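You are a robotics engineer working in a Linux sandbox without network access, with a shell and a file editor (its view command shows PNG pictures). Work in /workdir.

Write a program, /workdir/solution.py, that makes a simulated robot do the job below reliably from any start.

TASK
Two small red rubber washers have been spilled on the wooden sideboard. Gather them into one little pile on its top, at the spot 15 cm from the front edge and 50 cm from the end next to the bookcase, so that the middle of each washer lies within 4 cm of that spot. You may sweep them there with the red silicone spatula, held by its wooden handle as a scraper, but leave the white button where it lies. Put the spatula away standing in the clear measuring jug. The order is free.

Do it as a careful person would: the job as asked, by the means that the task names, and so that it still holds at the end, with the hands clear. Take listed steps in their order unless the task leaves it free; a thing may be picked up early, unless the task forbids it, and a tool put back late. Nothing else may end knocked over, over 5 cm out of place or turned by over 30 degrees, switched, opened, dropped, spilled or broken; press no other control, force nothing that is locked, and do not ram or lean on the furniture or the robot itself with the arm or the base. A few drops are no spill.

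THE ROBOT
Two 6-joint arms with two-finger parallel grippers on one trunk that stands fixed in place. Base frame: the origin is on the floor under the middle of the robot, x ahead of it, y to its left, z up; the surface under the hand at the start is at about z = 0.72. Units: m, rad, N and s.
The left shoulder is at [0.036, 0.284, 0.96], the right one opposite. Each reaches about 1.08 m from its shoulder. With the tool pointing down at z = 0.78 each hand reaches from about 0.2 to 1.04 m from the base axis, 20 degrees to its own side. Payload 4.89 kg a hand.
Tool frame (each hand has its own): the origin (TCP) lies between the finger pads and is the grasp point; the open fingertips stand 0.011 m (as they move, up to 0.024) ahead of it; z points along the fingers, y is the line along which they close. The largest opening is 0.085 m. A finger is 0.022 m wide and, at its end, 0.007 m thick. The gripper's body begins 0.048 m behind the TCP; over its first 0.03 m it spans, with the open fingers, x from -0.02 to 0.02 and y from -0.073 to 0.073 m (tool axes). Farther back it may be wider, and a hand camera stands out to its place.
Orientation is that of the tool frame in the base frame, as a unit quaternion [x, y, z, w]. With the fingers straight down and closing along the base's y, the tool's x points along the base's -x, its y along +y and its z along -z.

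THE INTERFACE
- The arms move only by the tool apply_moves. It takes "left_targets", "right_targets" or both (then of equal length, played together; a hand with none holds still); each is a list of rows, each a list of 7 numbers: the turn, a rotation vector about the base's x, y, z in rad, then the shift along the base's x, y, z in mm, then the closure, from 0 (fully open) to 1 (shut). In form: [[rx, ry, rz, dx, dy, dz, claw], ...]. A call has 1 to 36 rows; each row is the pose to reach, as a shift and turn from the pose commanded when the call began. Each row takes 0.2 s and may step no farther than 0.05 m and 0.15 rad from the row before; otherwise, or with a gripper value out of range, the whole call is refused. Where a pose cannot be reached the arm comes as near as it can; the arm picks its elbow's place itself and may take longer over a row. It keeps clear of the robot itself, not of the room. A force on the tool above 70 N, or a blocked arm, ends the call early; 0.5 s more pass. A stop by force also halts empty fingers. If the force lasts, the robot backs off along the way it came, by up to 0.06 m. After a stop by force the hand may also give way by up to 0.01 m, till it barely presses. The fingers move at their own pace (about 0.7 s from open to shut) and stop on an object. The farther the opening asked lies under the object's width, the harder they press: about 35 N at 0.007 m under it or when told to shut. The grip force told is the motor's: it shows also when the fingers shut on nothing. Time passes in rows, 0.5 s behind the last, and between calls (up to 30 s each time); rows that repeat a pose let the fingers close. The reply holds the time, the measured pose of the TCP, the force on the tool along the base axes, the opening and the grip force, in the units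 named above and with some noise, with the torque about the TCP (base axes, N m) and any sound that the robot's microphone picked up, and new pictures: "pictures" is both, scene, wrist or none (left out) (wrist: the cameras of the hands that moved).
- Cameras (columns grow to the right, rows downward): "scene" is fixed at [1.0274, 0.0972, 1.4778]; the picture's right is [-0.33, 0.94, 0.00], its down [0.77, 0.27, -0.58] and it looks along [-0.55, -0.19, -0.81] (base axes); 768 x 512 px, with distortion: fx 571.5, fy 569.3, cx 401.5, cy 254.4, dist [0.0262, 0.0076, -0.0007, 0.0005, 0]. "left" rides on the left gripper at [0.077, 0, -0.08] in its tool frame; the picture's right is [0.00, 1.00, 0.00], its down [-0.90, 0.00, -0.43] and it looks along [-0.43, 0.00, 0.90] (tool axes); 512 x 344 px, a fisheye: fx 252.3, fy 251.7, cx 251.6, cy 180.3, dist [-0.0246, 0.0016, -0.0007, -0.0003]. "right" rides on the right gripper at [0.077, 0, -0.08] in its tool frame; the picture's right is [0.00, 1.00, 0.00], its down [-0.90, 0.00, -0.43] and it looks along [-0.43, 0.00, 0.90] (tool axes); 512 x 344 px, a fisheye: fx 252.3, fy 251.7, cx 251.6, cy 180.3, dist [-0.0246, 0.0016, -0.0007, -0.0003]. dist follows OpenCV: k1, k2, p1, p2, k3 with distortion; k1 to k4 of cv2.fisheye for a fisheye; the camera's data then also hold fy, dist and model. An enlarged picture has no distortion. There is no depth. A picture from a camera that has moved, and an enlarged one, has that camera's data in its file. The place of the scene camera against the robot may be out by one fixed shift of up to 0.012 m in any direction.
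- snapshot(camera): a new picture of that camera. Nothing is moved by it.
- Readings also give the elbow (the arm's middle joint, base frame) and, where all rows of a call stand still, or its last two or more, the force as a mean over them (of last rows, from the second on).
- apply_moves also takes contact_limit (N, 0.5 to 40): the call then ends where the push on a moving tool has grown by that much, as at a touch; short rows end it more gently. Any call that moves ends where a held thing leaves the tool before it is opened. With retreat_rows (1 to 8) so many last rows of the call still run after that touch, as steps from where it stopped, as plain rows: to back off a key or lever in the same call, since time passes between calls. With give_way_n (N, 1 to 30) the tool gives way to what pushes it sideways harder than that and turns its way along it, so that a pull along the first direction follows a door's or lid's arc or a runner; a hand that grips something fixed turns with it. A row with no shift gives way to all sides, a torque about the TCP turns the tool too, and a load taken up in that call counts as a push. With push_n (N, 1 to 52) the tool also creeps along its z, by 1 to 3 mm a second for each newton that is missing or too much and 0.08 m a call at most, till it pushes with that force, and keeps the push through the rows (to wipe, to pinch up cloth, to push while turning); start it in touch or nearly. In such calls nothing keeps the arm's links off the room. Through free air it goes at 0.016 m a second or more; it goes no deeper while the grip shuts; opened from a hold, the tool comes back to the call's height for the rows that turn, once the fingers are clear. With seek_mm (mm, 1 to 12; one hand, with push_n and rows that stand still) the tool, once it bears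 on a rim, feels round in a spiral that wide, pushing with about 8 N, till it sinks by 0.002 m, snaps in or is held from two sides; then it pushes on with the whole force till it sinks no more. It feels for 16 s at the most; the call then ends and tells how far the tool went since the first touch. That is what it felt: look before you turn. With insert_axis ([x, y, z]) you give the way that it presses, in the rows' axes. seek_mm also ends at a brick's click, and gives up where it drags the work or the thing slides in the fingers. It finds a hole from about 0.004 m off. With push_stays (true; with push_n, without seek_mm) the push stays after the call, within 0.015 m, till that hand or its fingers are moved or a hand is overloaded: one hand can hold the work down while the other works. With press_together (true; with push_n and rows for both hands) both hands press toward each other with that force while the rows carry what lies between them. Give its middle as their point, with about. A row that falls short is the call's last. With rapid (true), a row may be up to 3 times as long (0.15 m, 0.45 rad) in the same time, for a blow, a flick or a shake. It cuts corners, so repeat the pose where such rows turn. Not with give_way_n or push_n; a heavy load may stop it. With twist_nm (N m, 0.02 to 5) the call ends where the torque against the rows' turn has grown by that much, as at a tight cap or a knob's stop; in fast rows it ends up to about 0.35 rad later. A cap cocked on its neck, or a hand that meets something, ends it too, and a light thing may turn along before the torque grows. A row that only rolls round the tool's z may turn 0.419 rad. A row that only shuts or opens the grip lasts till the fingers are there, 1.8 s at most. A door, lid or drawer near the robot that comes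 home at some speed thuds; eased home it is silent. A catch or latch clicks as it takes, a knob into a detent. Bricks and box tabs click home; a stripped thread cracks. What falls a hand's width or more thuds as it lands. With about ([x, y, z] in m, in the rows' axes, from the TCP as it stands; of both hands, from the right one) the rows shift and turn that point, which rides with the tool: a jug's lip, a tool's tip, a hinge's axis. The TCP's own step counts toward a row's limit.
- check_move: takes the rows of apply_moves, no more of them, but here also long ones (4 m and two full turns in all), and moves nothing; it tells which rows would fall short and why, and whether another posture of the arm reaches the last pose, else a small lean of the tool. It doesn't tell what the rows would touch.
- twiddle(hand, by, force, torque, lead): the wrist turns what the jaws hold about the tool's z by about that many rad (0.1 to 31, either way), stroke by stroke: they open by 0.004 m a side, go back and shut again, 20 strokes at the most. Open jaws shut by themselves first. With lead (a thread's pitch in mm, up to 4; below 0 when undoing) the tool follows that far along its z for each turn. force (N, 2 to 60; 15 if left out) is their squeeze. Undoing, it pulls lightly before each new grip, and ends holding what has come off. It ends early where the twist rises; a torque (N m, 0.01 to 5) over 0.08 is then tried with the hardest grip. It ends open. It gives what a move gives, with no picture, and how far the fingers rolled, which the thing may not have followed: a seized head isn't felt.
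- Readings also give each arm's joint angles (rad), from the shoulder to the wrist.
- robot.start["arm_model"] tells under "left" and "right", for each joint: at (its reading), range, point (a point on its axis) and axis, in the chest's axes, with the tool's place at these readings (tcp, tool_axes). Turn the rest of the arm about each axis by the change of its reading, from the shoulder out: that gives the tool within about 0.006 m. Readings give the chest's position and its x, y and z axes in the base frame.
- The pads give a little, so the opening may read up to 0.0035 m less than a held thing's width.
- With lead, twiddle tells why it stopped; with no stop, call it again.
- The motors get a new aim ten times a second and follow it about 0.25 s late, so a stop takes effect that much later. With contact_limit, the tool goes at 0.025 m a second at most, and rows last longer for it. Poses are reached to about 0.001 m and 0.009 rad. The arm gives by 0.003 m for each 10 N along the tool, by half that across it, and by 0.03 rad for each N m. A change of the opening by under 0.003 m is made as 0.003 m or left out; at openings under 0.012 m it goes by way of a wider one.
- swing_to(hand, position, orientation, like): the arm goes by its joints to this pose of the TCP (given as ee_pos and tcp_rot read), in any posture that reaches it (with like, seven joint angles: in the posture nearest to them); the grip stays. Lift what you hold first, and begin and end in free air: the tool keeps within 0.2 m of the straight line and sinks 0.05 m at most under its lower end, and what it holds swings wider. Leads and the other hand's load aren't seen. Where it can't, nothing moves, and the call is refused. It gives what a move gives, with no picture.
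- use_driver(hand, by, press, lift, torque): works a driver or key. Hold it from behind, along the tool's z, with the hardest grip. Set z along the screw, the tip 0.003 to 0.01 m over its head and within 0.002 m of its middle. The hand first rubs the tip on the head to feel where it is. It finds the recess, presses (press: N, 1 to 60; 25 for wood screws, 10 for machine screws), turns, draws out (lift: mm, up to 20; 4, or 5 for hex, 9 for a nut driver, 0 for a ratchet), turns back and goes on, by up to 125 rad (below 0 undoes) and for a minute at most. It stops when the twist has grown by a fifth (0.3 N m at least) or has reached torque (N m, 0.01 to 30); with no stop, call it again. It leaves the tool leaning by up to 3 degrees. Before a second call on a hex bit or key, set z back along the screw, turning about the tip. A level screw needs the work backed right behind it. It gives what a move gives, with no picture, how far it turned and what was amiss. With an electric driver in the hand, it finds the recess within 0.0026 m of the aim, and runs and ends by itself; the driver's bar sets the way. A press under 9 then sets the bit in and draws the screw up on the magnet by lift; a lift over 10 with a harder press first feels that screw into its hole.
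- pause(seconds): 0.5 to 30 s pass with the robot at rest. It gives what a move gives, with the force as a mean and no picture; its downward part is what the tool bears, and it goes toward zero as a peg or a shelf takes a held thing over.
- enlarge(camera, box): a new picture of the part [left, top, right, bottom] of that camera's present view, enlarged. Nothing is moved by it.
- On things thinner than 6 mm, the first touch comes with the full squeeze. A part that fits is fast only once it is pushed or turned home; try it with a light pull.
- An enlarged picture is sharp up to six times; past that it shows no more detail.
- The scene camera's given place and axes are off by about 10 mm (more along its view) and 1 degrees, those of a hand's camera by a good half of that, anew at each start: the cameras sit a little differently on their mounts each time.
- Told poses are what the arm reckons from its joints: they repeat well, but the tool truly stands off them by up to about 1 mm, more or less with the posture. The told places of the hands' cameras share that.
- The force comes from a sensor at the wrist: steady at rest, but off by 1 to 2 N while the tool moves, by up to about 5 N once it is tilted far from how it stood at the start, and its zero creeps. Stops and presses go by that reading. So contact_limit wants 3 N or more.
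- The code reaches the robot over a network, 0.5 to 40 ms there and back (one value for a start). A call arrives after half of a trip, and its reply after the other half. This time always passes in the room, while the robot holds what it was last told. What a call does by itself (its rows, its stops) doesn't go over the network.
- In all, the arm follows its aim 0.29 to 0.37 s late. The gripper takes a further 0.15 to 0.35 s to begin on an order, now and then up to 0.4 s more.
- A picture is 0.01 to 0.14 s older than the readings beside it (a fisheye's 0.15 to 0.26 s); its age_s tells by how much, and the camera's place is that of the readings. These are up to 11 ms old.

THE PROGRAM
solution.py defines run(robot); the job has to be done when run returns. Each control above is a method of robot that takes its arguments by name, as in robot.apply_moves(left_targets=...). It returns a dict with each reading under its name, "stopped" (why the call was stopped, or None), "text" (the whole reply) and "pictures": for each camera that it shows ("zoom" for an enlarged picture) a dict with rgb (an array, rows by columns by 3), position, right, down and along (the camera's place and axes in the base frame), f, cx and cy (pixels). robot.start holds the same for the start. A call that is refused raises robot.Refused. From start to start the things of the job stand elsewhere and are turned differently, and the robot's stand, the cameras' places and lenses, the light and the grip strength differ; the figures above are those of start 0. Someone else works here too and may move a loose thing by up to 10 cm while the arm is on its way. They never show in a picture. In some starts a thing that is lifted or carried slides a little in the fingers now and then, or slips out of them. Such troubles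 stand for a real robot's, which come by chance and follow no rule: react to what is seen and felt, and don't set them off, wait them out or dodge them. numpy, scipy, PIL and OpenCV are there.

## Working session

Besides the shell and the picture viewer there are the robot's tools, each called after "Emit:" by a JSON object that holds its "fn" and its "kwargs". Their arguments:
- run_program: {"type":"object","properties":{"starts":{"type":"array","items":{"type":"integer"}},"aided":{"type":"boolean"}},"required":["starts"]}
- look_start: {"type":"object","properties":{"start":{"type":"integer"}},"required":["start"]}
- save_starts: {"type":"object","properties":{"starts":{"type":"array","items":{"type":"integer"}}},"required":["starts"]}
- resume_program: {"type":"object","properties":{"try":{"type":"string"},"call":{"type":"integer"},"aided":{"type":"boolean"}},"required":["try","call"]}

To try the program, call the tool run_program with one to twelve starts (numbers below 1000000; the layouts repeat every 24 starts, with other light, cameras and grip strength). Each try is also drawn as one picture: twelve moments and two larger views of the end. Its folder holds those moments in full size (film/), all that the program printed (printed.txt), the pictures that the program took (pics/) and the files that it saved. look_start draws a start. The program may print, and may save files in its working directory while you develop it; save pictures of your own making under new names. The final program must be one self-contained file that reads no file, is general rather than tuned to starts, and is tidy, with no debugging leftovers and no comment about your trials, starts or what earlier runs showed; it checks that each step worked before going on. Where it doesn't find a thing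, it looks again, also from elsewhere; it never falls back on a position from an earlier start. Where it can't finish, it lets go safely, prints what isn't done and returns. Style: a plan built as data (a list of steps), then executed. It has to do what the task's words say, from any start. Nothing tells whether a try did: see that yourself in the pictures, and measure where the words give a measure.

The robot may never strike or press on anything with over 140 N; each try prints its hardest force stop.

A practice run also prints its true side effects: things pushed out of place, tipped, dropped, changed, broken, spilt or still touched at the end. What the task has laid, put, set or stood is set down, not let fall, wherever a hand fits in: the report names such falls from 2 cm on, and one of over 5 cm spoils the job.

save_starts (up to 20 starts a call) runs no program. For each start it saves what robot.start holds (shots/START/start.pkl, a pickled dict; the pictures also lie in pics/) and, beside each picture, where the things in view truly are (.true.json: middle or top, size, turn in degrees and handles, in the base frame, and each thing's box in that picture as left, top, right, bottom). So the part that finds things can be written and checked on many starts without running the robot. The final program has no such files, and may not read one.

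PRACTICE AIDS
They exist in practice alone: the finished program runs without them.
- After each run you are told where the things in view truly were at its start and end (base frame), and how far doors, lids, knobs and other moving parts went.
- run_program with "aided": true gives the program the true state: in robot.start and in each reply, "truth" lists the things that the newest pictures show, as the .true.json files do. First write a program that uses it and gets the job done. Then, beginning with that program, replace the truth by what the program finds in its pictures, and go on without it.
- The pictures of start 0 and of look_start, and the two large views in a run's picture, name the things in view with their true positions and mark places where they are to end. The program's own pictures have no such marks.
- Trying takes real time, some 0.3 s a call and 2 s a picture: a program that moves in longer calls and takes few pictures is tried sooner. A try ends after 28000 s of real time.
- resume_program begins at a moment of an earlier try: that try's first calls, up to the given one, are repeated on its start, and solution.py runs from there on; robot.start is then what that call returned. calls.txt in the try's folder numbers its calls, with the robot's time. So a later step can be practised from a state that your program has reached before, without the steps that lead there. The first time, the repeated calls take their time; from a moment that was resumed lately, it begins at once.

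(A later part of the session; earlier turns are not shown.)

```bash
cd /workdir && cat src/p3_motion.py src/p4_looking.py
```

```text
# ---------------------------------------------------------------------------- moving among the things

class Room:
    """What is known of the sideboard and of the things on it. The washers are named 0 and 1."""

    MARGINS = {'sideboard': 0.0, 'spatula': 0.002, 'button': 0.005, 0: 0.002, 1: 0.002}

    def __init__(self):
        self.board = self.button = self.metronome = self.jug = self.jug_handle = self.spatula = None
        self.washers = {}
        self.missing = {0, 1, 'spatula', 'jug'}
        self.surveyed = self.stowed = False

    @property
    def spot(self):
        return self.board.at(*SPOT)

    def distances(self, points):
        """For each obstacle by name, how far the points are from it."""
        local, depth = self.board.local(points), self.board.depth
        found = {'trunk': box_distance(points, *Arm.BEAM), 'wall': depth + 0.005 - local[..., 1]}
        if not self.surveyed:
            found['unseen'] = box_distance(local, (-2, 0, -1), (2, depth, 0.24))
            return found
        found['sideboard'] = np.minimum(box_distance(local, (0, 0, -1), (2, depth, 0)),
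                                        box_distance(local, (0, -0.04, -1), (2, 0, -0.07)))
        found['bookcase'] = box_distance(local, (-2, BOOKCASE_FRONT, -1), (BOOKCASE_SIDE, 2, 2))
        for name, place in [*self.washers.items(), ('button', self.button)]:
            if place is not None:
                found[name] = column_distance(points, place, (WASHER_RADIUS,) * 2, (-1, WASHER_HEIGHT / 2))
        if self.metronome is not None:
            found['metronome'] = self._from_metronome(local - self.board.local(self.metronome))
        if self.jug is not None:
            found['jug'] = self._from_jug(points)
        if self.stowed:
            found['spatula'] = column_distance(points, self.jug, (0.05, 0.11), (JUG_HEIGHT, SPATULA_LENGTH))
        elif self.spatula is not None:
            inside = (points - self.spatula[:3, 3]) @ self.spatula[:3, :3]
            half = SPATULA_THICKNESS / 2
            found['spatula'] = np.minimum(*(
                box_distance(inside, (-half, -width, -length), (half, width, 0)) for width, length in
                ((BLADE_HALF_WIDTH, BLADE_LENGTH), (HANDLE_HALF_WIDTH, SPATULA_LENGTH))))
        return found

    @staticmethod
    def _from_metronome(local):
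        """The tapered case, with the rod and its catch in front and the key at the side."""
        half = np.interp(local[..., 2], (0, METRONOME_HEIGHT), (METRONOME_HALF_FOOT, METRONOME_HALF_TOP))
        high = np.stack([half, half, np.full_like(half, METRONOME_HEIGHT)], -1)
        return np.min([box_distance(local, -high, high),
                       box_distance(local, (-0.015, -0.068, 0.05), (0.015, 0, 0.20)),
                       box_distance(local, (-0.020, -0.087, 0.05), (0.020, 0, 0.075)),
                       box_distance(local, (-0.085, -0.015, 0.015), (0, 0.015, 0.045))], 0)

    def _from_jug(self, points):
        """The body with its spout and handle; a handle that wasn't made out may be on any side."""
        body = column_distance(points, self.jug, (JUG_FOOT_RADIUS, JUG_RIM_RADIUS + 0.002), (0, JUG_HEIGHT))
        if self.jug_handle is None:
            return np.minimum(body, column_distance(points, self.jug, (0.107, 0.107), (0.035, JUG_HEIGHT)))
        inside = (points - self.jug) @ pose_of(self.jug, heading(self.jug_handle), UP)[:3, :3]
        return np.min([body, box_distance(inside, (0, -0.014, 0.035), (0.107, 0.014, 0.135)),
                       box_distance(inside, (-0.072, -0.014, 0.12), (0, 0.014, JUG_HEIGHT))], 0)

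    def clearances(self, balls, ignore=()):
        """The room that sets of balls leave beyond each obstacle's margin, along a new last axis."""
        return np.stack([(distance - balls[..., 3]).min(-1) - self.MARGINS.get(name, 0.012)
                         for name, distance in self.distances(balls[..., :3]).items()
                         if name not in ignore], -1)


class Hand:
    """One arm with its gripper.

    While it holds the spatula, hold is the spatula's pose in the tool frame and pinch its width there.
    """

    def __init__(self, name, job):
        self.name, self.job, self.arm = name, job, Arm(name, job.readings)
        self.opening, self.hold, self.pinch = FULL_OPENING, None, 0.0
        picture = job.readings['pictures'][name]
        self.camera = np.linalg.inv(self.pose) @ pose_of(picture['position'], picture['right'], picture['along'])

    def reading(self, name):
        return np.array(self.job.readings[f'{self.name}_{name}'])

    @property
    def pose(self):
        axes = Rotation.from_quat(self.reading('tcp_rot')).as_matrix()
        return pose_of(self.reading('ee_pos'), axes[:, 0], axes[:, 2])

    @property
    def other(self):
        return next(hand for hand in self.job.hands if hand is not self)

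    def balls(self, poses, hold=None, opening=None):
        """Balls that fill the arm at these poses, with what it holds or would hold."""
        hold = self.hold if hold is None else hold
        balls = self.arm.balls(poses, self.reading('grip_width') if opening is None else opening)
        return balls if hold is None else np.concatenate([balls, placed(poses @ hold, spatula_balls())], -2)

    def clearances(self, poses, ignore=(), **state):
        """The room left to each obstacle and to the other, parked arm, along a new last axis."""
        balls, other = self.balls(poses, **state), self.other.arm.balls(self.other.arm.parked(), FULL_OPENING)
        apart = (cdist(balls[..., :3].reshape(-1, 3), other[:, :3]) - other[:, 3]).min(1)
        apart = (apart.reshape(balls.shape[:-1]) - balls[..., 3]).min(-1, keepdims=True)
        return np.concatenate([self.job.room.clearances(balls, ignore), apart - 0.03], -1)

    def room_left(self, poses, ignore=(), **state):
        """The least clearance at each pose; minus infinity where the pose is out of reach."""
        left = np.where(self.arm.reaches(poses), 0.0, -np.inf)
        within = np.isfinite(left)
        if within.any():
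            left[within] = self.clearances(poses[within], ignore, **state).min(-1)
        return left

    def exposure(self, poses, hold):
        """Zero without a load; grows as the spatula is held higher, or nearer to the top's edges."""
        if hold is None:
            return 0
        middle = carry(poses @ hold, np.array([[0, 0, -BLADE_LENGTH]]))[:, 0]
        return np.maximum(middle[:, 2] - TOP_Z, 0) + np.clip(1 - self.job.room.board.inset(middle) / 0.08, 0, 2)

    def route(self, start, end, ignore=(), **state):
        """Waypoints of a short way with room to spare, or None. A load is kept low over the top."""
        least = np.minimum(self.clearances(np.stack([start, end]), ignore, **state).min(0) - 0.003, 0.006)

        def cost(a, b):
            count = self.arm.steps(a, b, 0.012, 0.05)
            way = self.arm.between(a, b, np.arange(count + 1) / count)
            if not np.all(self.arm.reaches(way) | (effort(way, start) < 0.015)):
                return np.inf
            left = self.clearances(way, ignore, **state)
            if np.any(left < least):
                return np.inf
            toll = 1 + 6 * np.sum(np.clip(1 - left / 0.05, 0, 1) ** 2, -1)
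            toll += 4 * self.exposure(way, state.get('hold', self.hold))
            return 0.02 + toll[1:] @ effort(way[1:], way[:-1])

        def round_about(pose):
            inward, forward = unit(level(self.arm.base - pose[:3, 3])), -self.job.room.board.backward
            raised = [up * (UP + share * inward) for up in (0.04, 0.1, 0.18, 0.28) for share in (0, 0.6)]
            return shifted(pose, np.array([*raised, 0.05 * forward, 0.1 * forward, -0.08 * pose[:3, 2]]))

        stops = [round_about(pose) for pose in self.arm.between(start, end, (0, 0.5, 1))]
        return cheapest_path(np.concatenate([[start], *stops, [end]]), cost)

    def move(self, waypoints, step=0.035, limit=None):
        """Go straight from waypoint to waypoint; with a force limit, tell whether a touch ended it."""
        waypoints, rows = np.reshape(waypoints, (-1, 4, 4)), []
        for start, end in zip([self.pose, *waypoints], waypoints):
            count = self.arm.steps(start, end, step, 0.11)
            rows.extend(self.arm.between(start, end, np.arange(1, count + 1) / count))
        rows = np.array(rows + rows[-1:] * 2)
        for part in np.array_split(rows, -(-len(rows) // 26)):
            turns = Rotation.from_matrix(part[:, :3, :3] @ self.pose[:3, :3].T).as_rotvec()
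            shifts = 1000 * (part[:, :3, 3] - self.pose[:3, 3])
            stopped = self._play(np.hstack([turns, shifts]), **({'contact_limit': limit} if limit else {}))
            if self.hold is not None and not self.pinches():
                self.hold = None
                self.job.room.missing.add('spatula')
                raise Setback('the spatula slipped out of the fingers')
            if stopped and limit:
                return True
            if stopped or effort(self.pose, part[-1]) > 0.012:
                raise Setback(f'the {self.name} arm did not get through: {stopped}')
        return False

    def travel(self, poses):
        """Travel to this pose, or to the first of these poses that a way leads to."""
        self.other.park()
        self._find_way(poses)

    def _find_way(self, poses):
        for pose in np.reshape(poses, (-1, 4, 4))[:8]:
            if effort(self.pose, pose) < 0.002:
                return
            waypoints = self.route(self.pose, pose)
            if waypoints is not None:
                self.move(waypoints)
                return
        raise Setback(f'there is no free way for the {self.name} arm')

    def park(self):
        if not self.is_parked():
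            self._find_way(self.arm.parked())

    def is_parked(self):
        return effort(self.pose, self.arm.parked()) < 0.01

    def open_to(self, opening):
        if opening != self.opening:
            self.opening = opening
            self._play(np.zeros((2, 6)))

    def pinches(self):
        return abs(self.reading('grip_width') - self.pinch) < 0.008

    def holds_as_scraper(self):
        """Whether it has the handle near its end and nearly in line, with enough of it between the pads."""
        return (self.hold is not None and self.hold[2, 2] > np.cos(np.radians(44)) and self.hold[0, 0] > 0
                and 0.2 < np.linalg.norm(self.hold[:3, 3] - PAD_MIDDLE) < SPATULA_LENGTH - 0.014)

    def _play(self, rows, **options):
        rows = np.column_stack([rows, np.full(len(rows), 1 - self.opening / FULL_OPENING)]).tolist()
        return self.job.call('apply_moves', **{f'{self.name}_targets': rows}, **options)['stopped']


# ---------------------------------------------------------------------------- looking

class Job:
    """The robot, its latest readings, and what it has seen."""

    def __init__(self, robot):
        self.robot, self.readings, self.room = robot, dict(robot.start), Room()
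        self.left, self.right = self.hands = [Hand(name, self) for name in HANDS]
        self.errors = {camera: np.zeros(6) for camera in CAMERAS}
        self.first_views = [self.view(*shot) for shot in robot.start['pictures'].items()]
        self.rounds, self.stalls, self.watched = Counter(), Counter(), None

    def call(self, control, **arguments):
        try:
            reply = getattr(self.robot, control)(**arguments)
        except self.robot.Refused as refusal:
            raise Setback(f'a call was refused: {refusal}') from refusal
        self.readings.update(reply)
        return reply

    def view(self, camera, picture=None):
        picture = picture or self.call('snapshot', camera=camera)['pictures'][camera]
        body = np.vstack([hand.arm.balls(hand.pose, hand.reading('grip_width')) for hand in self.hands])
        return View(camera, picture, self.errors, body)

    def look(self, hand):
        """Take pictures with this hand's camera and the scene camera; gives the names of what is seen."""
        views = [self.view(hand.name), self.view('scene')]
        if hand.holds_as_scraper():
            hold = find_hold(views[0], hand.pose)
            hand.hold = hand.hold if hold is None else hold
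        return self.note(views)

    def look_at(self, hand, points, through=()):
        """Bring the hand's camera to where it has these points in clear view, and look."""
        points = np.reshape(points, (-1, 3))
        bearings = np.radians(np.arange(0, 360, 30))
        turns = np.concatenate([turned(hand.pose, bearings), pose_of(UP, heading(bearings), -UP)])
        right, down, distance = grid((-0.4, 0, 0.4), (-0.45, -0.2, 0.1), (0.25, 0.32, 0.4, 0.5))
        sights = carry(hand.camera, distance[:, None] * unit(np.column_stack([right, down, 1 + 0 * down])))
        poses = shifted(turns[:, None], points.mean(0) - carry(turns, sights)).reshape(-1, 4, 4)
        poses = np.concatenate([shifted(hand.pose, np.arange(0, 0.1, 0.02)[:, None] * UP), poses])
        poses = poses[hand.room_left(poses) > 0.02]
        poses = poses[self._in_view(hand, poses, points, through)]
        sight = (poses @ hand.camera)[:, :3, 3] - points.mean(0)
        coarseness = np.sum(sight ** 2, -1) / sight[:, 2]
        cost = effort(poses, hand.pose) + 0.6 * coarseness + 0.3 * hand.exposure(poses, hand.hold)
        hand.travel(poses[np.argsort(cost)])
        return self.look(hand)

    def _in_view(self, hand, poses, points, through):
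        """For each pose, whether the camera sees all the points from above, with nothing between."""
        cameras = poses @ hand.camera
        x, y, z = np.moveaxis(carry(np.linalg.inv(cameras), points), -1, 0)
        sights = points - cameras[:, None, :3, 3]
        good = (np.abs(x) < z) & (np.abs(y) < 0.62 * z) & (unit(sights)[..., 2] < -0.6)
        body = hand.balls(poses)[:, None]
        offsets = body[..., :3] - cameras[:, None, None, :3, 3]
        part = np.clip(np.sum(offsets * sights[:, :, None], -1) / np.sum(sights ** 2, -1)[..., None], 0, 1)
        passing = np.linalg.norm(offsets - part[..., None] * sights[:, :, None], axis=-1)
        own = np.linalg.norm(offsets, axis=-1) < body[..., 3] + 0.02
        good &= np.all(own | (passing > 1.2 * body[..., 3] + 0.018 * part), -1)
        rays = points[:, None] - np.linspace(0.06, 0.9, 15)[:, None] * sights[:, :, None]
        for name, distance in self.room.distances(rays).items():
            if name in {'jug', 'metronome', 'bookcase', 'trunk'} - set(through):
                good &= distance.min(-1) > 0.008
        return good.all(-1)

    def note(self, views):
        """Bring the places of the things up to date; gives the names of what these views show."""
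        room = self.room
        seen = self._note_washers(views) | self._note_jug(views)
        if all(hand.hold is None for hand in self.hands):
            seen |= self._note_spatula(views)
        room.metronome = self._place_of(views, metronome_solid(room.board), room.metronome)[0]
        whites = [(view, place) for view in views for place in find_discs(view, room.board, WHITE)]
        for (_, place), *others in cluster(whites, 0.012):
            if others and (room.button is None or gap(place, room.button) < MOVED_AT_MOST):
                room.button = place
                break
        room.missing -= seen
        return seen

    def _note_washers(self, views):
        room = self.room
        reds = [(view, place) for view in views for place in find_discs(view, room.board, RED)]
        sightings = [group[0] for group in cluster(reds, 0.014)][:6]

        def misfit(name, sighting):
            if sighting is None:
                return MOVED_AT_MOST
            distance = gap(sighting[1], room.washers[name]) if name in room.washers else 0
            return min(distance, 0.9 * MOVED_AT_MOST) if name in room.missing else distance

        pair = min(itertools.permutations(sightings + [None, None], 2),
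                   key=lambda pair: misfit(0, pair[0]) + misfit(1, pair[1]))
        seen = {name: sighting for name, sighting in enumerate(pair) if sighting is not None}
        for name, (view, place) in seen.items():
            if name in room.missing or view.grain(place) < 0.0022 or gap(place, room.washers[name]) > 0.008:
                room.washers[name] = place
        return set(seen)

    def _place_of(self, views, solid, last, anywhere=False):
        """Where a solid thing stands now, and whether the views show it."""
        place, match = (None, 0) if last is None else fit_solid(views, solid, last)
        if match < 0.55:
            other, other_match = find_solid(views, self.room.board, solid, None if anywhere else last)
            if other_match > match + 0.08:
                place, match = other, other_match
        return (place, True) if match > 0.42 else (last, False)

    def _note_jug(self, views):
        room, last = self.room, self.room.jug
        room.jug, seen = self._place_of(views, jug_solid(), last, 'jug' in room.missing)
        if seen and (room.jug_handle is None or gap(room.jug, last) > 0.015):
            room.jug_handle = find_jug_handle(views, room.jug)
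        return {'jug'} if seen else set()

    def _note_spatula(self, views):
        room = self.room
        if room.jug is not None:
            reds = np.array([red_in_jug(view, room.board, room.jug) for view in views])
            if np.sum(reds > 0.25) > 1 and not np.any(reds < 0.25):
                room.stowed = True
                return {'spatula'}
        pose = find_spatula(views, room.board, room.spatula)
        if pose is None:
            return set()
        room.spatula, room.stowed = pose, False
        return {'spatula'}

    def expect(self, name, seen, what):
        """Have a thing searched for unless it was seen."""
        if name not in seen:
            self.room.missing.add(name)
            raise Setback(f'{what} is not where it was')


# Places for the left hand over the top, as u, v and the angle by which its camera looks toward the end.
OUTLOOKS = ((0.85, 0.08, 0.0), (0.70, 0.10, 1.2), (0.48, 0.00, 0.0), (0.42, 0.08, -1.2), (0.28, 0.00, 0.4))


def go_to_outlook(job, number):
    """Bring the left hand to an outlook; each time round, they lie a little elsewhere."""
    board, hand = job.room.board, job.left
    lap, index = divmod(number, len(OUTLOOKS))
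    u, v, angle = np.add(OUTLOOKS[index], np.sin(2.0 * lap) * np.array([0.06, 0.04, 0.5]))
    pose = pose_of(board.at(u, v, 0.33), -heading(azimuth(board.backward) - angle), -UP)
    inward, up = grid(np.arange(0, 0.3, 0.02), (0, 0.04, 0.08, 0.12))
    shifts = inward[:, None] * unit(level(hand.arm.base - pose[:3, 3])) + up[:, None] * UP
    poses = shifted(pose, shifts[np.argsort(inward + up)])
    hand.travel(poses[hand.room_left(poses) > 0.025])


def survey(job):
    """Raise both hands, look over the top from several sides, and measure it."""
    room = job.room
    for hand in (job.right, job.left):
        if not hand.is_parked():
            hand.move([shifted(hand.pose, max(TOP_Z + 0.38 - hand.pose[2, 3], 0) * UP), hand.arm.parked()])
    views = [job.view(camera) for camera in CAMERAS]
    room.board = rough_sideboard(job.first_views + views)
    room.board = find_end(job.first_views + views, room.board)
    for index in range(len(OUTLOOKS)):
        go_to_outlook(job, (job.rounds[survey] - 1) * len(OUTLOOKS) + index)
        views.append(job.view('left'))
    calibrate(views, room.board, job.errors)
    room.board = fit_edges(views, find_end(views, room.board))
    job.note(views)
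    room.surveyed = True


def search(job):
    """Look for what is missing from another side."""
    go_to_outlook(job, job.rounds[search] + 1)
    job.look(job.left)
```

```bash
cd /workdir && cat src/p5_spatula.py src/p6_sweep.py src/p7_plan.py
```

```text
# ---------------------------------------------------------------------------- handling the spatula

# To sweep, the left hand pinches the handle near its end, nearly in line with it. The fingers get
# round the handle like that where it stands out over the front edge.
SCRAPER_ANGLE, SCRAPER_LENGTHS, OVERHANG = np.radians(27), (0.222, 0.229, 0.236), 0.042
FINGER_PLAY, HOVER = 0.026, 0.05

Grip = namedtuple('Grip', 'hand hold width cost')


def scraper_grips(job):
    return [Grip(job.left, hold_of(SCRAPER_ANGLE, length), 2 * HANDLE_HALF_WIDTH, 0)
            for length in SCRAPER_LENGTHS]


def carrying_grips(job):
    """Ways to pinch the spatula where it lies on the top, with the fingertips just clear of that.

    The blade is only for where the handle is out of reach.
    """
    spots = [(length, 2 * HANDLE_HALF_WIDTH, 3 * (length - 0.125)) for length in (0.125, 0.145, 0.17, 0.2, 0.23)]
    spots += [(0.062, 2 * BLADE_HALF_WIDTH, 2.0), (0.04, 2 * BLADE_HALF_WIDTH, 2.2)]
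    angles = np.radians([30, 45, 60, 75, 90, 105, 120, -60, -75, -90, -105, -120, -135, -150])
    grips = []
    for hand, angle, (length, width, cost) in itertools.product(job.hands, angles, spots):
        hold = hold_of(angle, length)
        face = np.sign(angle) * hold[:3, 0]
        upright, leaning = abs(np.sin(angle)), abs(np.cos(angle))
        rise = (fingertip(width) - PAD_MIDDLE[2]) * upright + 0.011 * leaning + 0.001 - SPATULA_THICKNESS / 2
        cost += 0.5 * leaning ** 2 + (0.3 if hand is job.right else 0)
        grips.append(Grip(hand, pose_of(hold[:3, 3] - rise * face, face, hold[:3, 2]), width, cost))
    return grips


def grip_room(grip, spatulas):
    """The room left for taking or laying the spatula at these poses with this grip."""
    tools = np.reshape(spatulas, (-1, 4, 4)) @ np.linalg.inv(grip.hold)
    left = grip.hand.room_left(tools, ('spatula',), opening=grip.width + FINGER_PLAY)
    return np.where(grip.hand.arm.reaches(shifted(tools, HOVER * UP)), left, -np.inf)


def bare_places(room, spatulas):
    """Those of these poses at which the spatula lies clear of everything else."""
    left = room.clearances(placed(spatulas, spatula_balls()), ('spatula', 'sideboard'))
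    return spatulas[left.min(-1) > 0.012]


def places_at_edge(job):
    """Poses with the handle out over the front edge, where the left hand can take it for sweeping."""
    board, grip = job.room.board, scraper_grips(job)[0]
    u, slant = grid(np.arange(0.2, 1.0, 0.025), np.radians(np.arange(-45, 46, 9)))
    angle = azimuth(board.backward) + slant
    places = bare_places(job.room, lying(
        board.at(u, -OVERHANG) + (SCRAPER_LENGTHS[0] - BLADE_MIDDLE) * heading(angle), angle))
    left = np.min([grip_room(grip, turned(places, slack)) for slack in (-0.04, 0, 0.04)], 0)
    roll = job.left.arm.roll(places @ np.linalg.inv(grip.hold))
    return places[(left > 0.004) & (np.abs(roll) < Arm.ROLL - 0.1)]


def places_on_top(room):
    """Poses with all of the spatula on the top."""
    u, v, angle = grid(np.arange(0.3, 0.95, 0.06), (0.05, 0.11, 0.17, 0.23), np.radians(np.arange(0, 360, 20)))
    places = lying(room.board.at(u, v), angle)
    ends = carry(places, np.array([[0, 0, 0], [0, 0, -SPATULA_LENGTH]]))
    return bare_places(room, places[room.board.inset(ends).min(-1) > 0.02])


def plan_carry(job):
    """A grip and a place to carry the spatula to: the front edge, or a stop on the way there."""
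    room, grips, edge = job.room, carrying_grips(job), places_at_edge(job)
    now = [grip for grip in grips if grip_room(grip, room.spatula)[0] > 0]

    def costs(some_grips, places):
        return np.array([np.where(grip_room(grip, places) > 0, grip.cost, np.inf)
                         for grip in some_grips]).reshape(len(some_grips), len(places))

    def first_feasible(places, onward):
        total = costs(now, places) + onward + effort(places, room.spatula)
        for flat in np.argsort(total, axis=None)[:min(np.isfinite(total).sum(), 12)]:
            grip, place = now[flat // len(places)], places[flat % len(places)]
            start, end = shifted(np.stack([room.spatula, place]) @ np.linalg.inv(grip.hold), HOVER * UP)
            if grip.hand.route(start, end, ('spatula',), hold=grip.hold, opening=grip.width) is not None:
                return grip, place
        return None

    slant = np.arccos(np.clip(edge[:, :3, 2] @ room.board.backward, -1, 1))
    plan = first_feasible(edge, 0.2 * slant)
    if plan is None:
        stops = places_on_top(room)
        onward = [grip for grip, row in zip(grips, costs(grips, edge)) if np.isfinite(row).any()]
        plan = first_feasible(stops, costs(onward, stops).min(0, initial=np.inf))
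    if plan is None:
        raise Setback('no way was found to bring the spatula to the front edge')
    return plan


def pick_up(job, grip):
    """Take the spatula with this grip; tells False where a look from close by shows it elsewhere."""
    room, hand, expected = job.room, grip.hand, job.room.spatula
    hand.open_to(grip.width + FINGER_PLAY)
    heights = shifted(expected @ np.linalg.inv(grip.hold), np.array([0.1, 0.075, HOVER])[:, None] * UP)
    hand.travel(heights[hand.room_left(heights) > 0])
    job.expect('spatula', job.look(hand), 'the spatula')
    if effort(room.spatula, expected) > 0.02 or grip_room(grip, room.spatula)[0] < -0.004:
        return False
    tool = room.spatula @ np.linalg.inv(grip.hold)
    hand.move(shifted(tool, 0.03 * UP))
    if hand.move(tool, 0.004, limit=5) and effort(hand.pose, tool) > 0.003:
        raise Setback('the fingers met something on the way to the spatula')
    hand.pinch = grip.width
    hand.open_to(0)
    if not hand.pinches():
        raise Setback('the fingers missed the spatula')
    hand.hold, room.spatula = grip.hold, None
    hand.move(shifted(hand.pose, HOVER * UP), 0.015)
    return True


def lay_down(job, hand, places):
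    """Lay the spatula at the first of these places that the hand gets to, and look at it."""
    hand.travel(shifted(np.reshape(places, (-1, 4, 4)) @ np.linalg.inv(hand.hold), HOVER * UP))
    above = hand.pose
    hand.move(shifted(above, (0.025 - HOVER) * UP))
    hand.move(shifted(above, -HOVER * UP), 0.003, limit=6)
    job.room.spatula, hand.hold = hand.pose @ hand.hold, None
    hand.open_to(hand.pinch + FINGER_PLAY)
    hand.move(above, 0.015)
    ends = carry(job.room.spatula, np.array([[0, 0, 0], [0, 0, -0.15]]))
    job.expect('spatula', job.look_at(hand, ends), 'the spatula')


def holder(job):
    return next((hand for hand in job.hands if hand.hold is not None), None)


def put_down(job):
    """Lay the spatula at the front edge or, failing that, wherever the top is bare."""
    hand, choices = holder(job), []
    for places in (places_at_edge(job), places_on_top(job.room)):
        places = places[grip_room(Grip(hand, hand.hold, hand.pinch, 0), places) > 0]
        choices.extend(places[np.argsort(effort(places, hand.pose @ hand.hold))[:4]])
    lay_down(job, hand, choices)


def take_spatula(job):
    """Take the spatula for sweeping or, where it doesn't lie right for that, lay it better."""
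    if holder(job):
        put_down(job)
        return
    for grip in scraper_grips(job):
        if grip_room(grip, job.room.spatula)[0] > 0.002:
            pick_up(job, grip)
            return
    grip, place = plan_carry(job)
    if pick_up(job, grip):
        lay_down(job, grip.hand, place)


# ---------------------------------------------------------------------------- sweeping

# The blade skims just over the top with its tip ahead, like a scraper. A stroke may be made in
# several styles: the blade's tilt, the face that pushes, and how far behind the washer it comes down.
Style = namedtuple('Style', 'tilt face behind cost')
STYLES = [Style(np.radians(tilt), face, behind, tilt_cost + face_cost + behind_cost)
          for tilt, tilt_cost in ((11, 0), (5, 0.04), (0, 0.1), (-8, 0.12))
          for face, face_cost in ((1, 0), (-1, 0.03))
          for behind, behind_cost in ((0.03, 0), (0.021, 0.05))]
SKIM, LONGEST_STROKE, BLADE_TO_WASHER, WASHERS_APART = 0.0007, 0.1, 0.014, 0.026

Stroke = namedtuple('Stroke', 'cost style start end')


def stroke_poses(job, style, washer, target, count):
    """The tool's poses along a stroke in this style that brings a washer to the target."""
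    way = unit(level(target - washer))
    tips = level(np.linspace(washer - style.behind * way, target - BLADE_TO_WASHER * way, count))
    axis = np.sin(style.tilt) * way - np.cos(style.tilt) * UP
    return pose_of(tips + TOP_Z * UP, style.face * way, axis) @ np.linalg.inv(job.left.hold)


def best_stroke(job, name, washer, target):
    """The best stroke from here to the target that the arm can make, or None."""
    hand, room = job.left, job.room
    poses = np.stack([stroke_poses(job, style, washer, target, 6) for style in STYLES])
    setting_down = hand.room_left(shifted(poses[:, :1], np.array([0.001, 0.03])[:, None] * UP), (name,))
    along = hand.room_left(shifted(poses[:, 1:, None], np.array([0.001, 0.03])[:, None] * UP), (0, 1))
    possible = ((setting_down.min(1) > 0) & (along.min((1, 2)) > 0)
                & (room.board.inset((poses[:, 0] @ hand.hold)[:, :3, 3]) > 0.002))
    strokes = [Stroke(0.05 + gap(washer, target) + style.cost + 0.08 * job.stalls[style.tilt, style.face]
                      + 0.15 * effort(way[0], hand.pose), style, way[0], way[-1])
               for style, way, good in zip(STYLES, poses, possible) if good]
    return min(strokes, key=lambda stroke: stroke.cost, default=None)


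def strokes_along(job, name, washer, target):
    """The strokes that take a washer straight to the target, or None."""
    line = np.linspace(washer, target, 30)
    if any(distance.min() < min(distance[0], WASHER_RADIUS + 0.008) - 1e-4 for obstacle, distance
           in job.room.distances(line).items() if obstacle in ('jug', 'metronome', 'button')):
        return None
    stops = np.linspace(washer, target, int(np.ceil(gap(washer, target) / LONGEST_STROKE)) + 1)
    strokes = []
    for start, end in zip(stops, stops[1:]):
        strokes.append(best_stroke(job, name, start, end))
        if strokes[-1] is None:
            return None
    return strokes


def pushed_along(other, washer, targets):
    """Where the other washer ends when this one is swept straight to each target."""
    way = unit(level(targets - washer))
    ahead = np.sum((other - washer) * way, -1)
    aside = np.abs(np.cross(way, other - washer)[..., 2])
    front = gap(targets, washer) + np.sqrt(np.maximum(WASHERS_APART ** 2 - aside ** 2, 0))
    caught = (ahead > -0.03) & (aside < BLADE_HALF_WIDTH + 0.008)
    return other + np.where(caught, np.maximum(front - ahead, 0), 0)[..., None] * way


def plan_stroke(job, name):
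    """The first stroke on the best way to the pile: straight, or round one corner."""
    room, washer = job.room, job.room.washers[name]
    spot, other = level(room.spot) + washer[2] * UP, room.washers.get(1 - name, washer + 1)
    radius, angle = grid((0.005, 0.01, 0.015, 0.02), np.radians(np.arange(0, 360, 30)))
    goals = spot + radius[:, None] * heading(angle)
    corners = top_cells(room.board, 0.02, WASHER_HEIGHT / 2).reshape(-1, 3)
    corners = corners[(room.board.inset(corners) > 0.045) & (gap(corners, washer) > 0.025)
                      & (gap(corners, spot) > 0.04) & (gap(corners, washer) + gap(corners, spot) < gap(washer, spot) + 0.3)]

    def ways_from(start, count):
        """The best goals from this place, each with the least that the way there can cost."""
        moved = pushed_along(other, start, goals)
        partner = moved if gap(other, spot) < 0.06 else goals + WASHERS_APART * unit(level(other - spot))
        untidy = (gap(goals, spot) ** 2 + gap(partner, spot) ** 2) / 0.004 + 3 * gap(moved, other)
        untidy[gap(goals, start) < 0.005] = np.inf
        return [(untidy[index], goals[index]) for index in np.argsort(untidy)[:count]]

    ways = [(untidy, [washer, goal]) for untidy, goal in ways_from(washer, 12)]
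    ways += [(untidy + 0.1 + 3 * gap(pushed_along(other, washer, corner), other), [washer, corner, goal])
             for corner in corners for untidy, goal in ways_from(corner, 2)]
    bounds = [extra + sum(0.05 * np.ceil(length / LONGEST_STROKE) + length for length in gap(way[1:], way[:-1]))
              for extra, way in ways]
    best, first = np.inf, None
    for index in np.argsort(bounds):
        if bounds[index] + 0.06 > best:
            break
        extra, way = ways[index]
        legs = list(itertools.takewhile(bool, (strokes_along(job, name, *leg) for leg in zip(way, way[1:]))))
        cost = extra + sum(stroke.cost for leg in legs for stroke in leg)
        if len(legs) == len(way) - 1 and cost < best:
            best, first = cost, legs[0][0]
    if first is None:
        raise Setback('no way was found to sweep a washer to the spot')
    return first


def make_stroke(hand, stroke):
    """Feel for the top, skim along it, and lift off; gives where the washer should now lie."""
    way = unit(level(stroke.end[:3, 3] - stroke.start[:3, 3]))
    hand.travel(shifted(stroke.start, 0.025 * UP))
    if hand.move(shifted(stroke.start, 0.007 * UP), 0.004, limit=3):
        raise Setback('the blade met something above the top')
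    if not hand.move(shifted(stroke.start, -0.012 * UP), 0.001, limit=3):
        raise Setback('the blade did not find the top')
    lift = (hand.pose[2, 3] - stroke.start[2, 3] + SKIM) * UP
    hand.move(shifted(stroke.start, lift))
    hand.move(shifted(stroke.end, lift), 0.005, limit=4)
    reached = hand.pose
    hand.move([shifted(reached, 0.002 * UP - 0.01 * way), shifted(reached, 0.035 * UP - 0.01 * way)], 0.012)
    return level((reached @ hand.hold)[:3, 3] + BLADE_TO_WASHER * way) + (TOP_Z + WASHER_HEIGHT / 2) * UP


def strays(job):
    """The washers that are still to be swept, the nearest to the spot first."""
    room = job.room
    allowed = 0.021 if job.rounds[sweep] < 16 else SPOT_RADIUS - 0.008
    away = {name: gap(place, room.spot) for name, place in room.washers.items() if name not in room.missing}
    return sorted((name for name in away if away[name] > allowed), key=away.get)


def gathered(job):
    room = job.room
    return not room.missing & {0, 1} and all(gap(place, room.spot) < SPOT_RADIUS - 0.004
                                             for place in room.washers.values())


def sweep(job):
    """Make one stroke, and see what it did."""
    hand, room = job.left, job.room
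    name = strays(job)[0]
    if job.watched != name:
        job.watched = name
        job.expect(name, job.look_at(hand, room.washers[name]), 'a washer')
        return
    job.watched = None
    stroke, before = plan_stroke(job, name), room.washers[name]
    room.washers[name] = make_stroke(hand, stroke)
    job.expect(name, job.look_at(hand, room.washers[name]), 'a washer')
    job.watched = name
    if gap(room.washers[name], before) < 0.3 * (gap(stroke.start[:3, 3], stroke.end[:3, 3]) - 0.016):
        job.stalls[stroke.style.tilt, stroke.style.face] += 1


# ---------------------------------------------------------------------------- putting the spatula away

JUG_LEAN = np.radians(20)


def ways_into_jug(job):
    """For each way to lean the spatula into the jug, best first: the tool's poses from above to the floor."""
    hand, foot = job.left, job.room.jug
    swing, face = grid(np.radians(np.arange(-180, 180, 15)), (-1, 1))
    away = heading(azimuth(foot - hand.arm.base) + swing)[:, None]
    part = np.linspace(0, 1, 5)[:, None]
    tips = foot + 0.02 * part * away + ((JUG_HEIGHT + 0.03) * (1 - part) + JUG_FLOOR * part) * UP
    axis = np.sin(JUG_LEAN) * away - np.cos(JUG_LEAN) * UP
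    tools = pose_of(tips, face[:, None, None] * away, axis) @ np.linalg.inv(hand.hold)
    drawn_back = shifted(tools[:, -1], -0.1 * tools[:, -1, :3, 2])
    good = ((hand.room_left(tools, ('jug', 'sideboard')).min(1) > 0.005)
            & (hand.room_left(drawn_back, ('jug', 'sideboard')) > 0))
    return tools[good][np.argsort(effort(tools[good, 0], hand.pose))]


def stand_in_jug(job):
    """Lean the spatula into the jug till it touches the floor, let go, and draw the hand back."""
    hand, room = job.left, job.room
    ways, pile_stood = ways_into_jug(job), gathered(job)
    hand.travel(ways[:, 0])
    job.expect('jug', job.look(hand), 'the jug')
    ways = ways_into_jug(job)
    if len(ways) == 0 or effort(ways[0, 0], hand.pose) > 0.025 or gathered(job) < pile_stood:
        return
    above, floor = ways[0, 0], ways[0, -1]
    down = unit(floor[:3, 3] - above[:3, 3])
    hand.move(above)
    stands = (not hand.move(shifted(floor, -0.02 * down), 0.005, limit=3)
              and hand.move(shifted(floor, -0.02 * UP), 0.0015, limit=3))
    job.look(hand)
    if not stands or gathered(job) < pile_stood:
        hand.move(above, 0.01)
        raise Setback('a washer has been moved' if stands else 'the blade did not come to the floor of the jug')
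    hand.hold, room.stowed = None, True
    hand.open_to(hand.pinch + FINGER_PLAY)
    hand.move(shifted(hand.pose, -0.1 * hand.pose[:3, 2]), 0.012)
    job.expect('spatula', job.look_at(hand, room.jug + 0.05 * UP, through=('jug',)), 'the spatula')


def clear_hands(job):
    """Raise the hands out of the way, after a last look at the pile."""
    try:
        if not job.left.is_parked():
            job.look_at(job.left, job.room.spot)
    finally:
        for hand in job.hands:
            hand.park()


def recover(job):
    """After a setback, open empty fingers and lift off whatever they were near."""
    job.watched = None
    for hand in job.hands:
        if hand.hold is None and hand.opening == 0:
            hand.open_to(hand.pinch + FINGER_PLAY)
        lifted = shifted(hand.pose, 0.04 * UP)
        if job.room.surveyed and hand.room_left(hand.pose[None])[0] < 0.02 and hand.arm.reaches(lifted):
            hand.move(lifted, 0.012)


# ---------------------------------------------------------------------------- the plan

Step = namedtuple('Step', 'goal action ready done rounds')

PLAN = [
    Step('measure the sideboard', survey, rounds=3,
         ready=lambda job: True,
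         done=lambda job: job.room.surveyed),
    Step('find the washers, the spatula and the jug', search, rounds=20,
         ready=lambda job: job.room.surveyed,
         done=lambda job: not job.room.missing),
    Step('take the spatula by its handle', take_spatula, rounds=18,
         ready=lambda job: not job.room.missing & {'spatula', 'jug'},
         done=lambda job: job.left.holds_as_scraper() or job.room.stowed),
    Step('sweep the washers together at the spot', sweep, rounds=40,
         ready=lambda job: job.left.holds_as_scraper(),
         done=lambda job: not strays(job)),
    Step('stand the spatula in the jug', stand_in_jug, rounds=8,
         ready=lambda job: job.left.hold is not None,
         done=lambda job: job.room.stowed),
    Step('let go of the spatula', put_down, rounds=3,
         ready=lambda job: True,
         done=lambda job: not holder(job)),
    Step('clear the hands', clear_hands, rounds=3,
         ready=lambda job: job.room.surveyed and not holder(job),
         done=lambda job: all(hand.is_parked() for hand in job.hands)),
]


def next_step(job):
    """The first step that can be taken and isn't done, or None."""
    return next((step for step in PLAN if job.rounds[step.action] < step.rounds
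                 and step.ready(job) and not step.done(job)), None)


def run(robot):
    job = Job(robot)
    while step := next_step(job):
        job.rounds[step.action] += 1
        try:
            step.action(job)
        except Setback as setback:
            print(f'Trying to {step.goal}: {setback}.')
            with contextlib.suppress(Setback):
                recover(job)
    results = {'the washers lie at the spot': job.room.surveyed and gathered(job),
               'the spatula stands in the jug': job.room.stowed and 'spatula' not in job.room.missing,
               'the hands are clear': all(hand.is_parked() for hand in job.hands)}
    for result, holds in results.items():
        print('Done:' if holds else 'Not done:', result)
```

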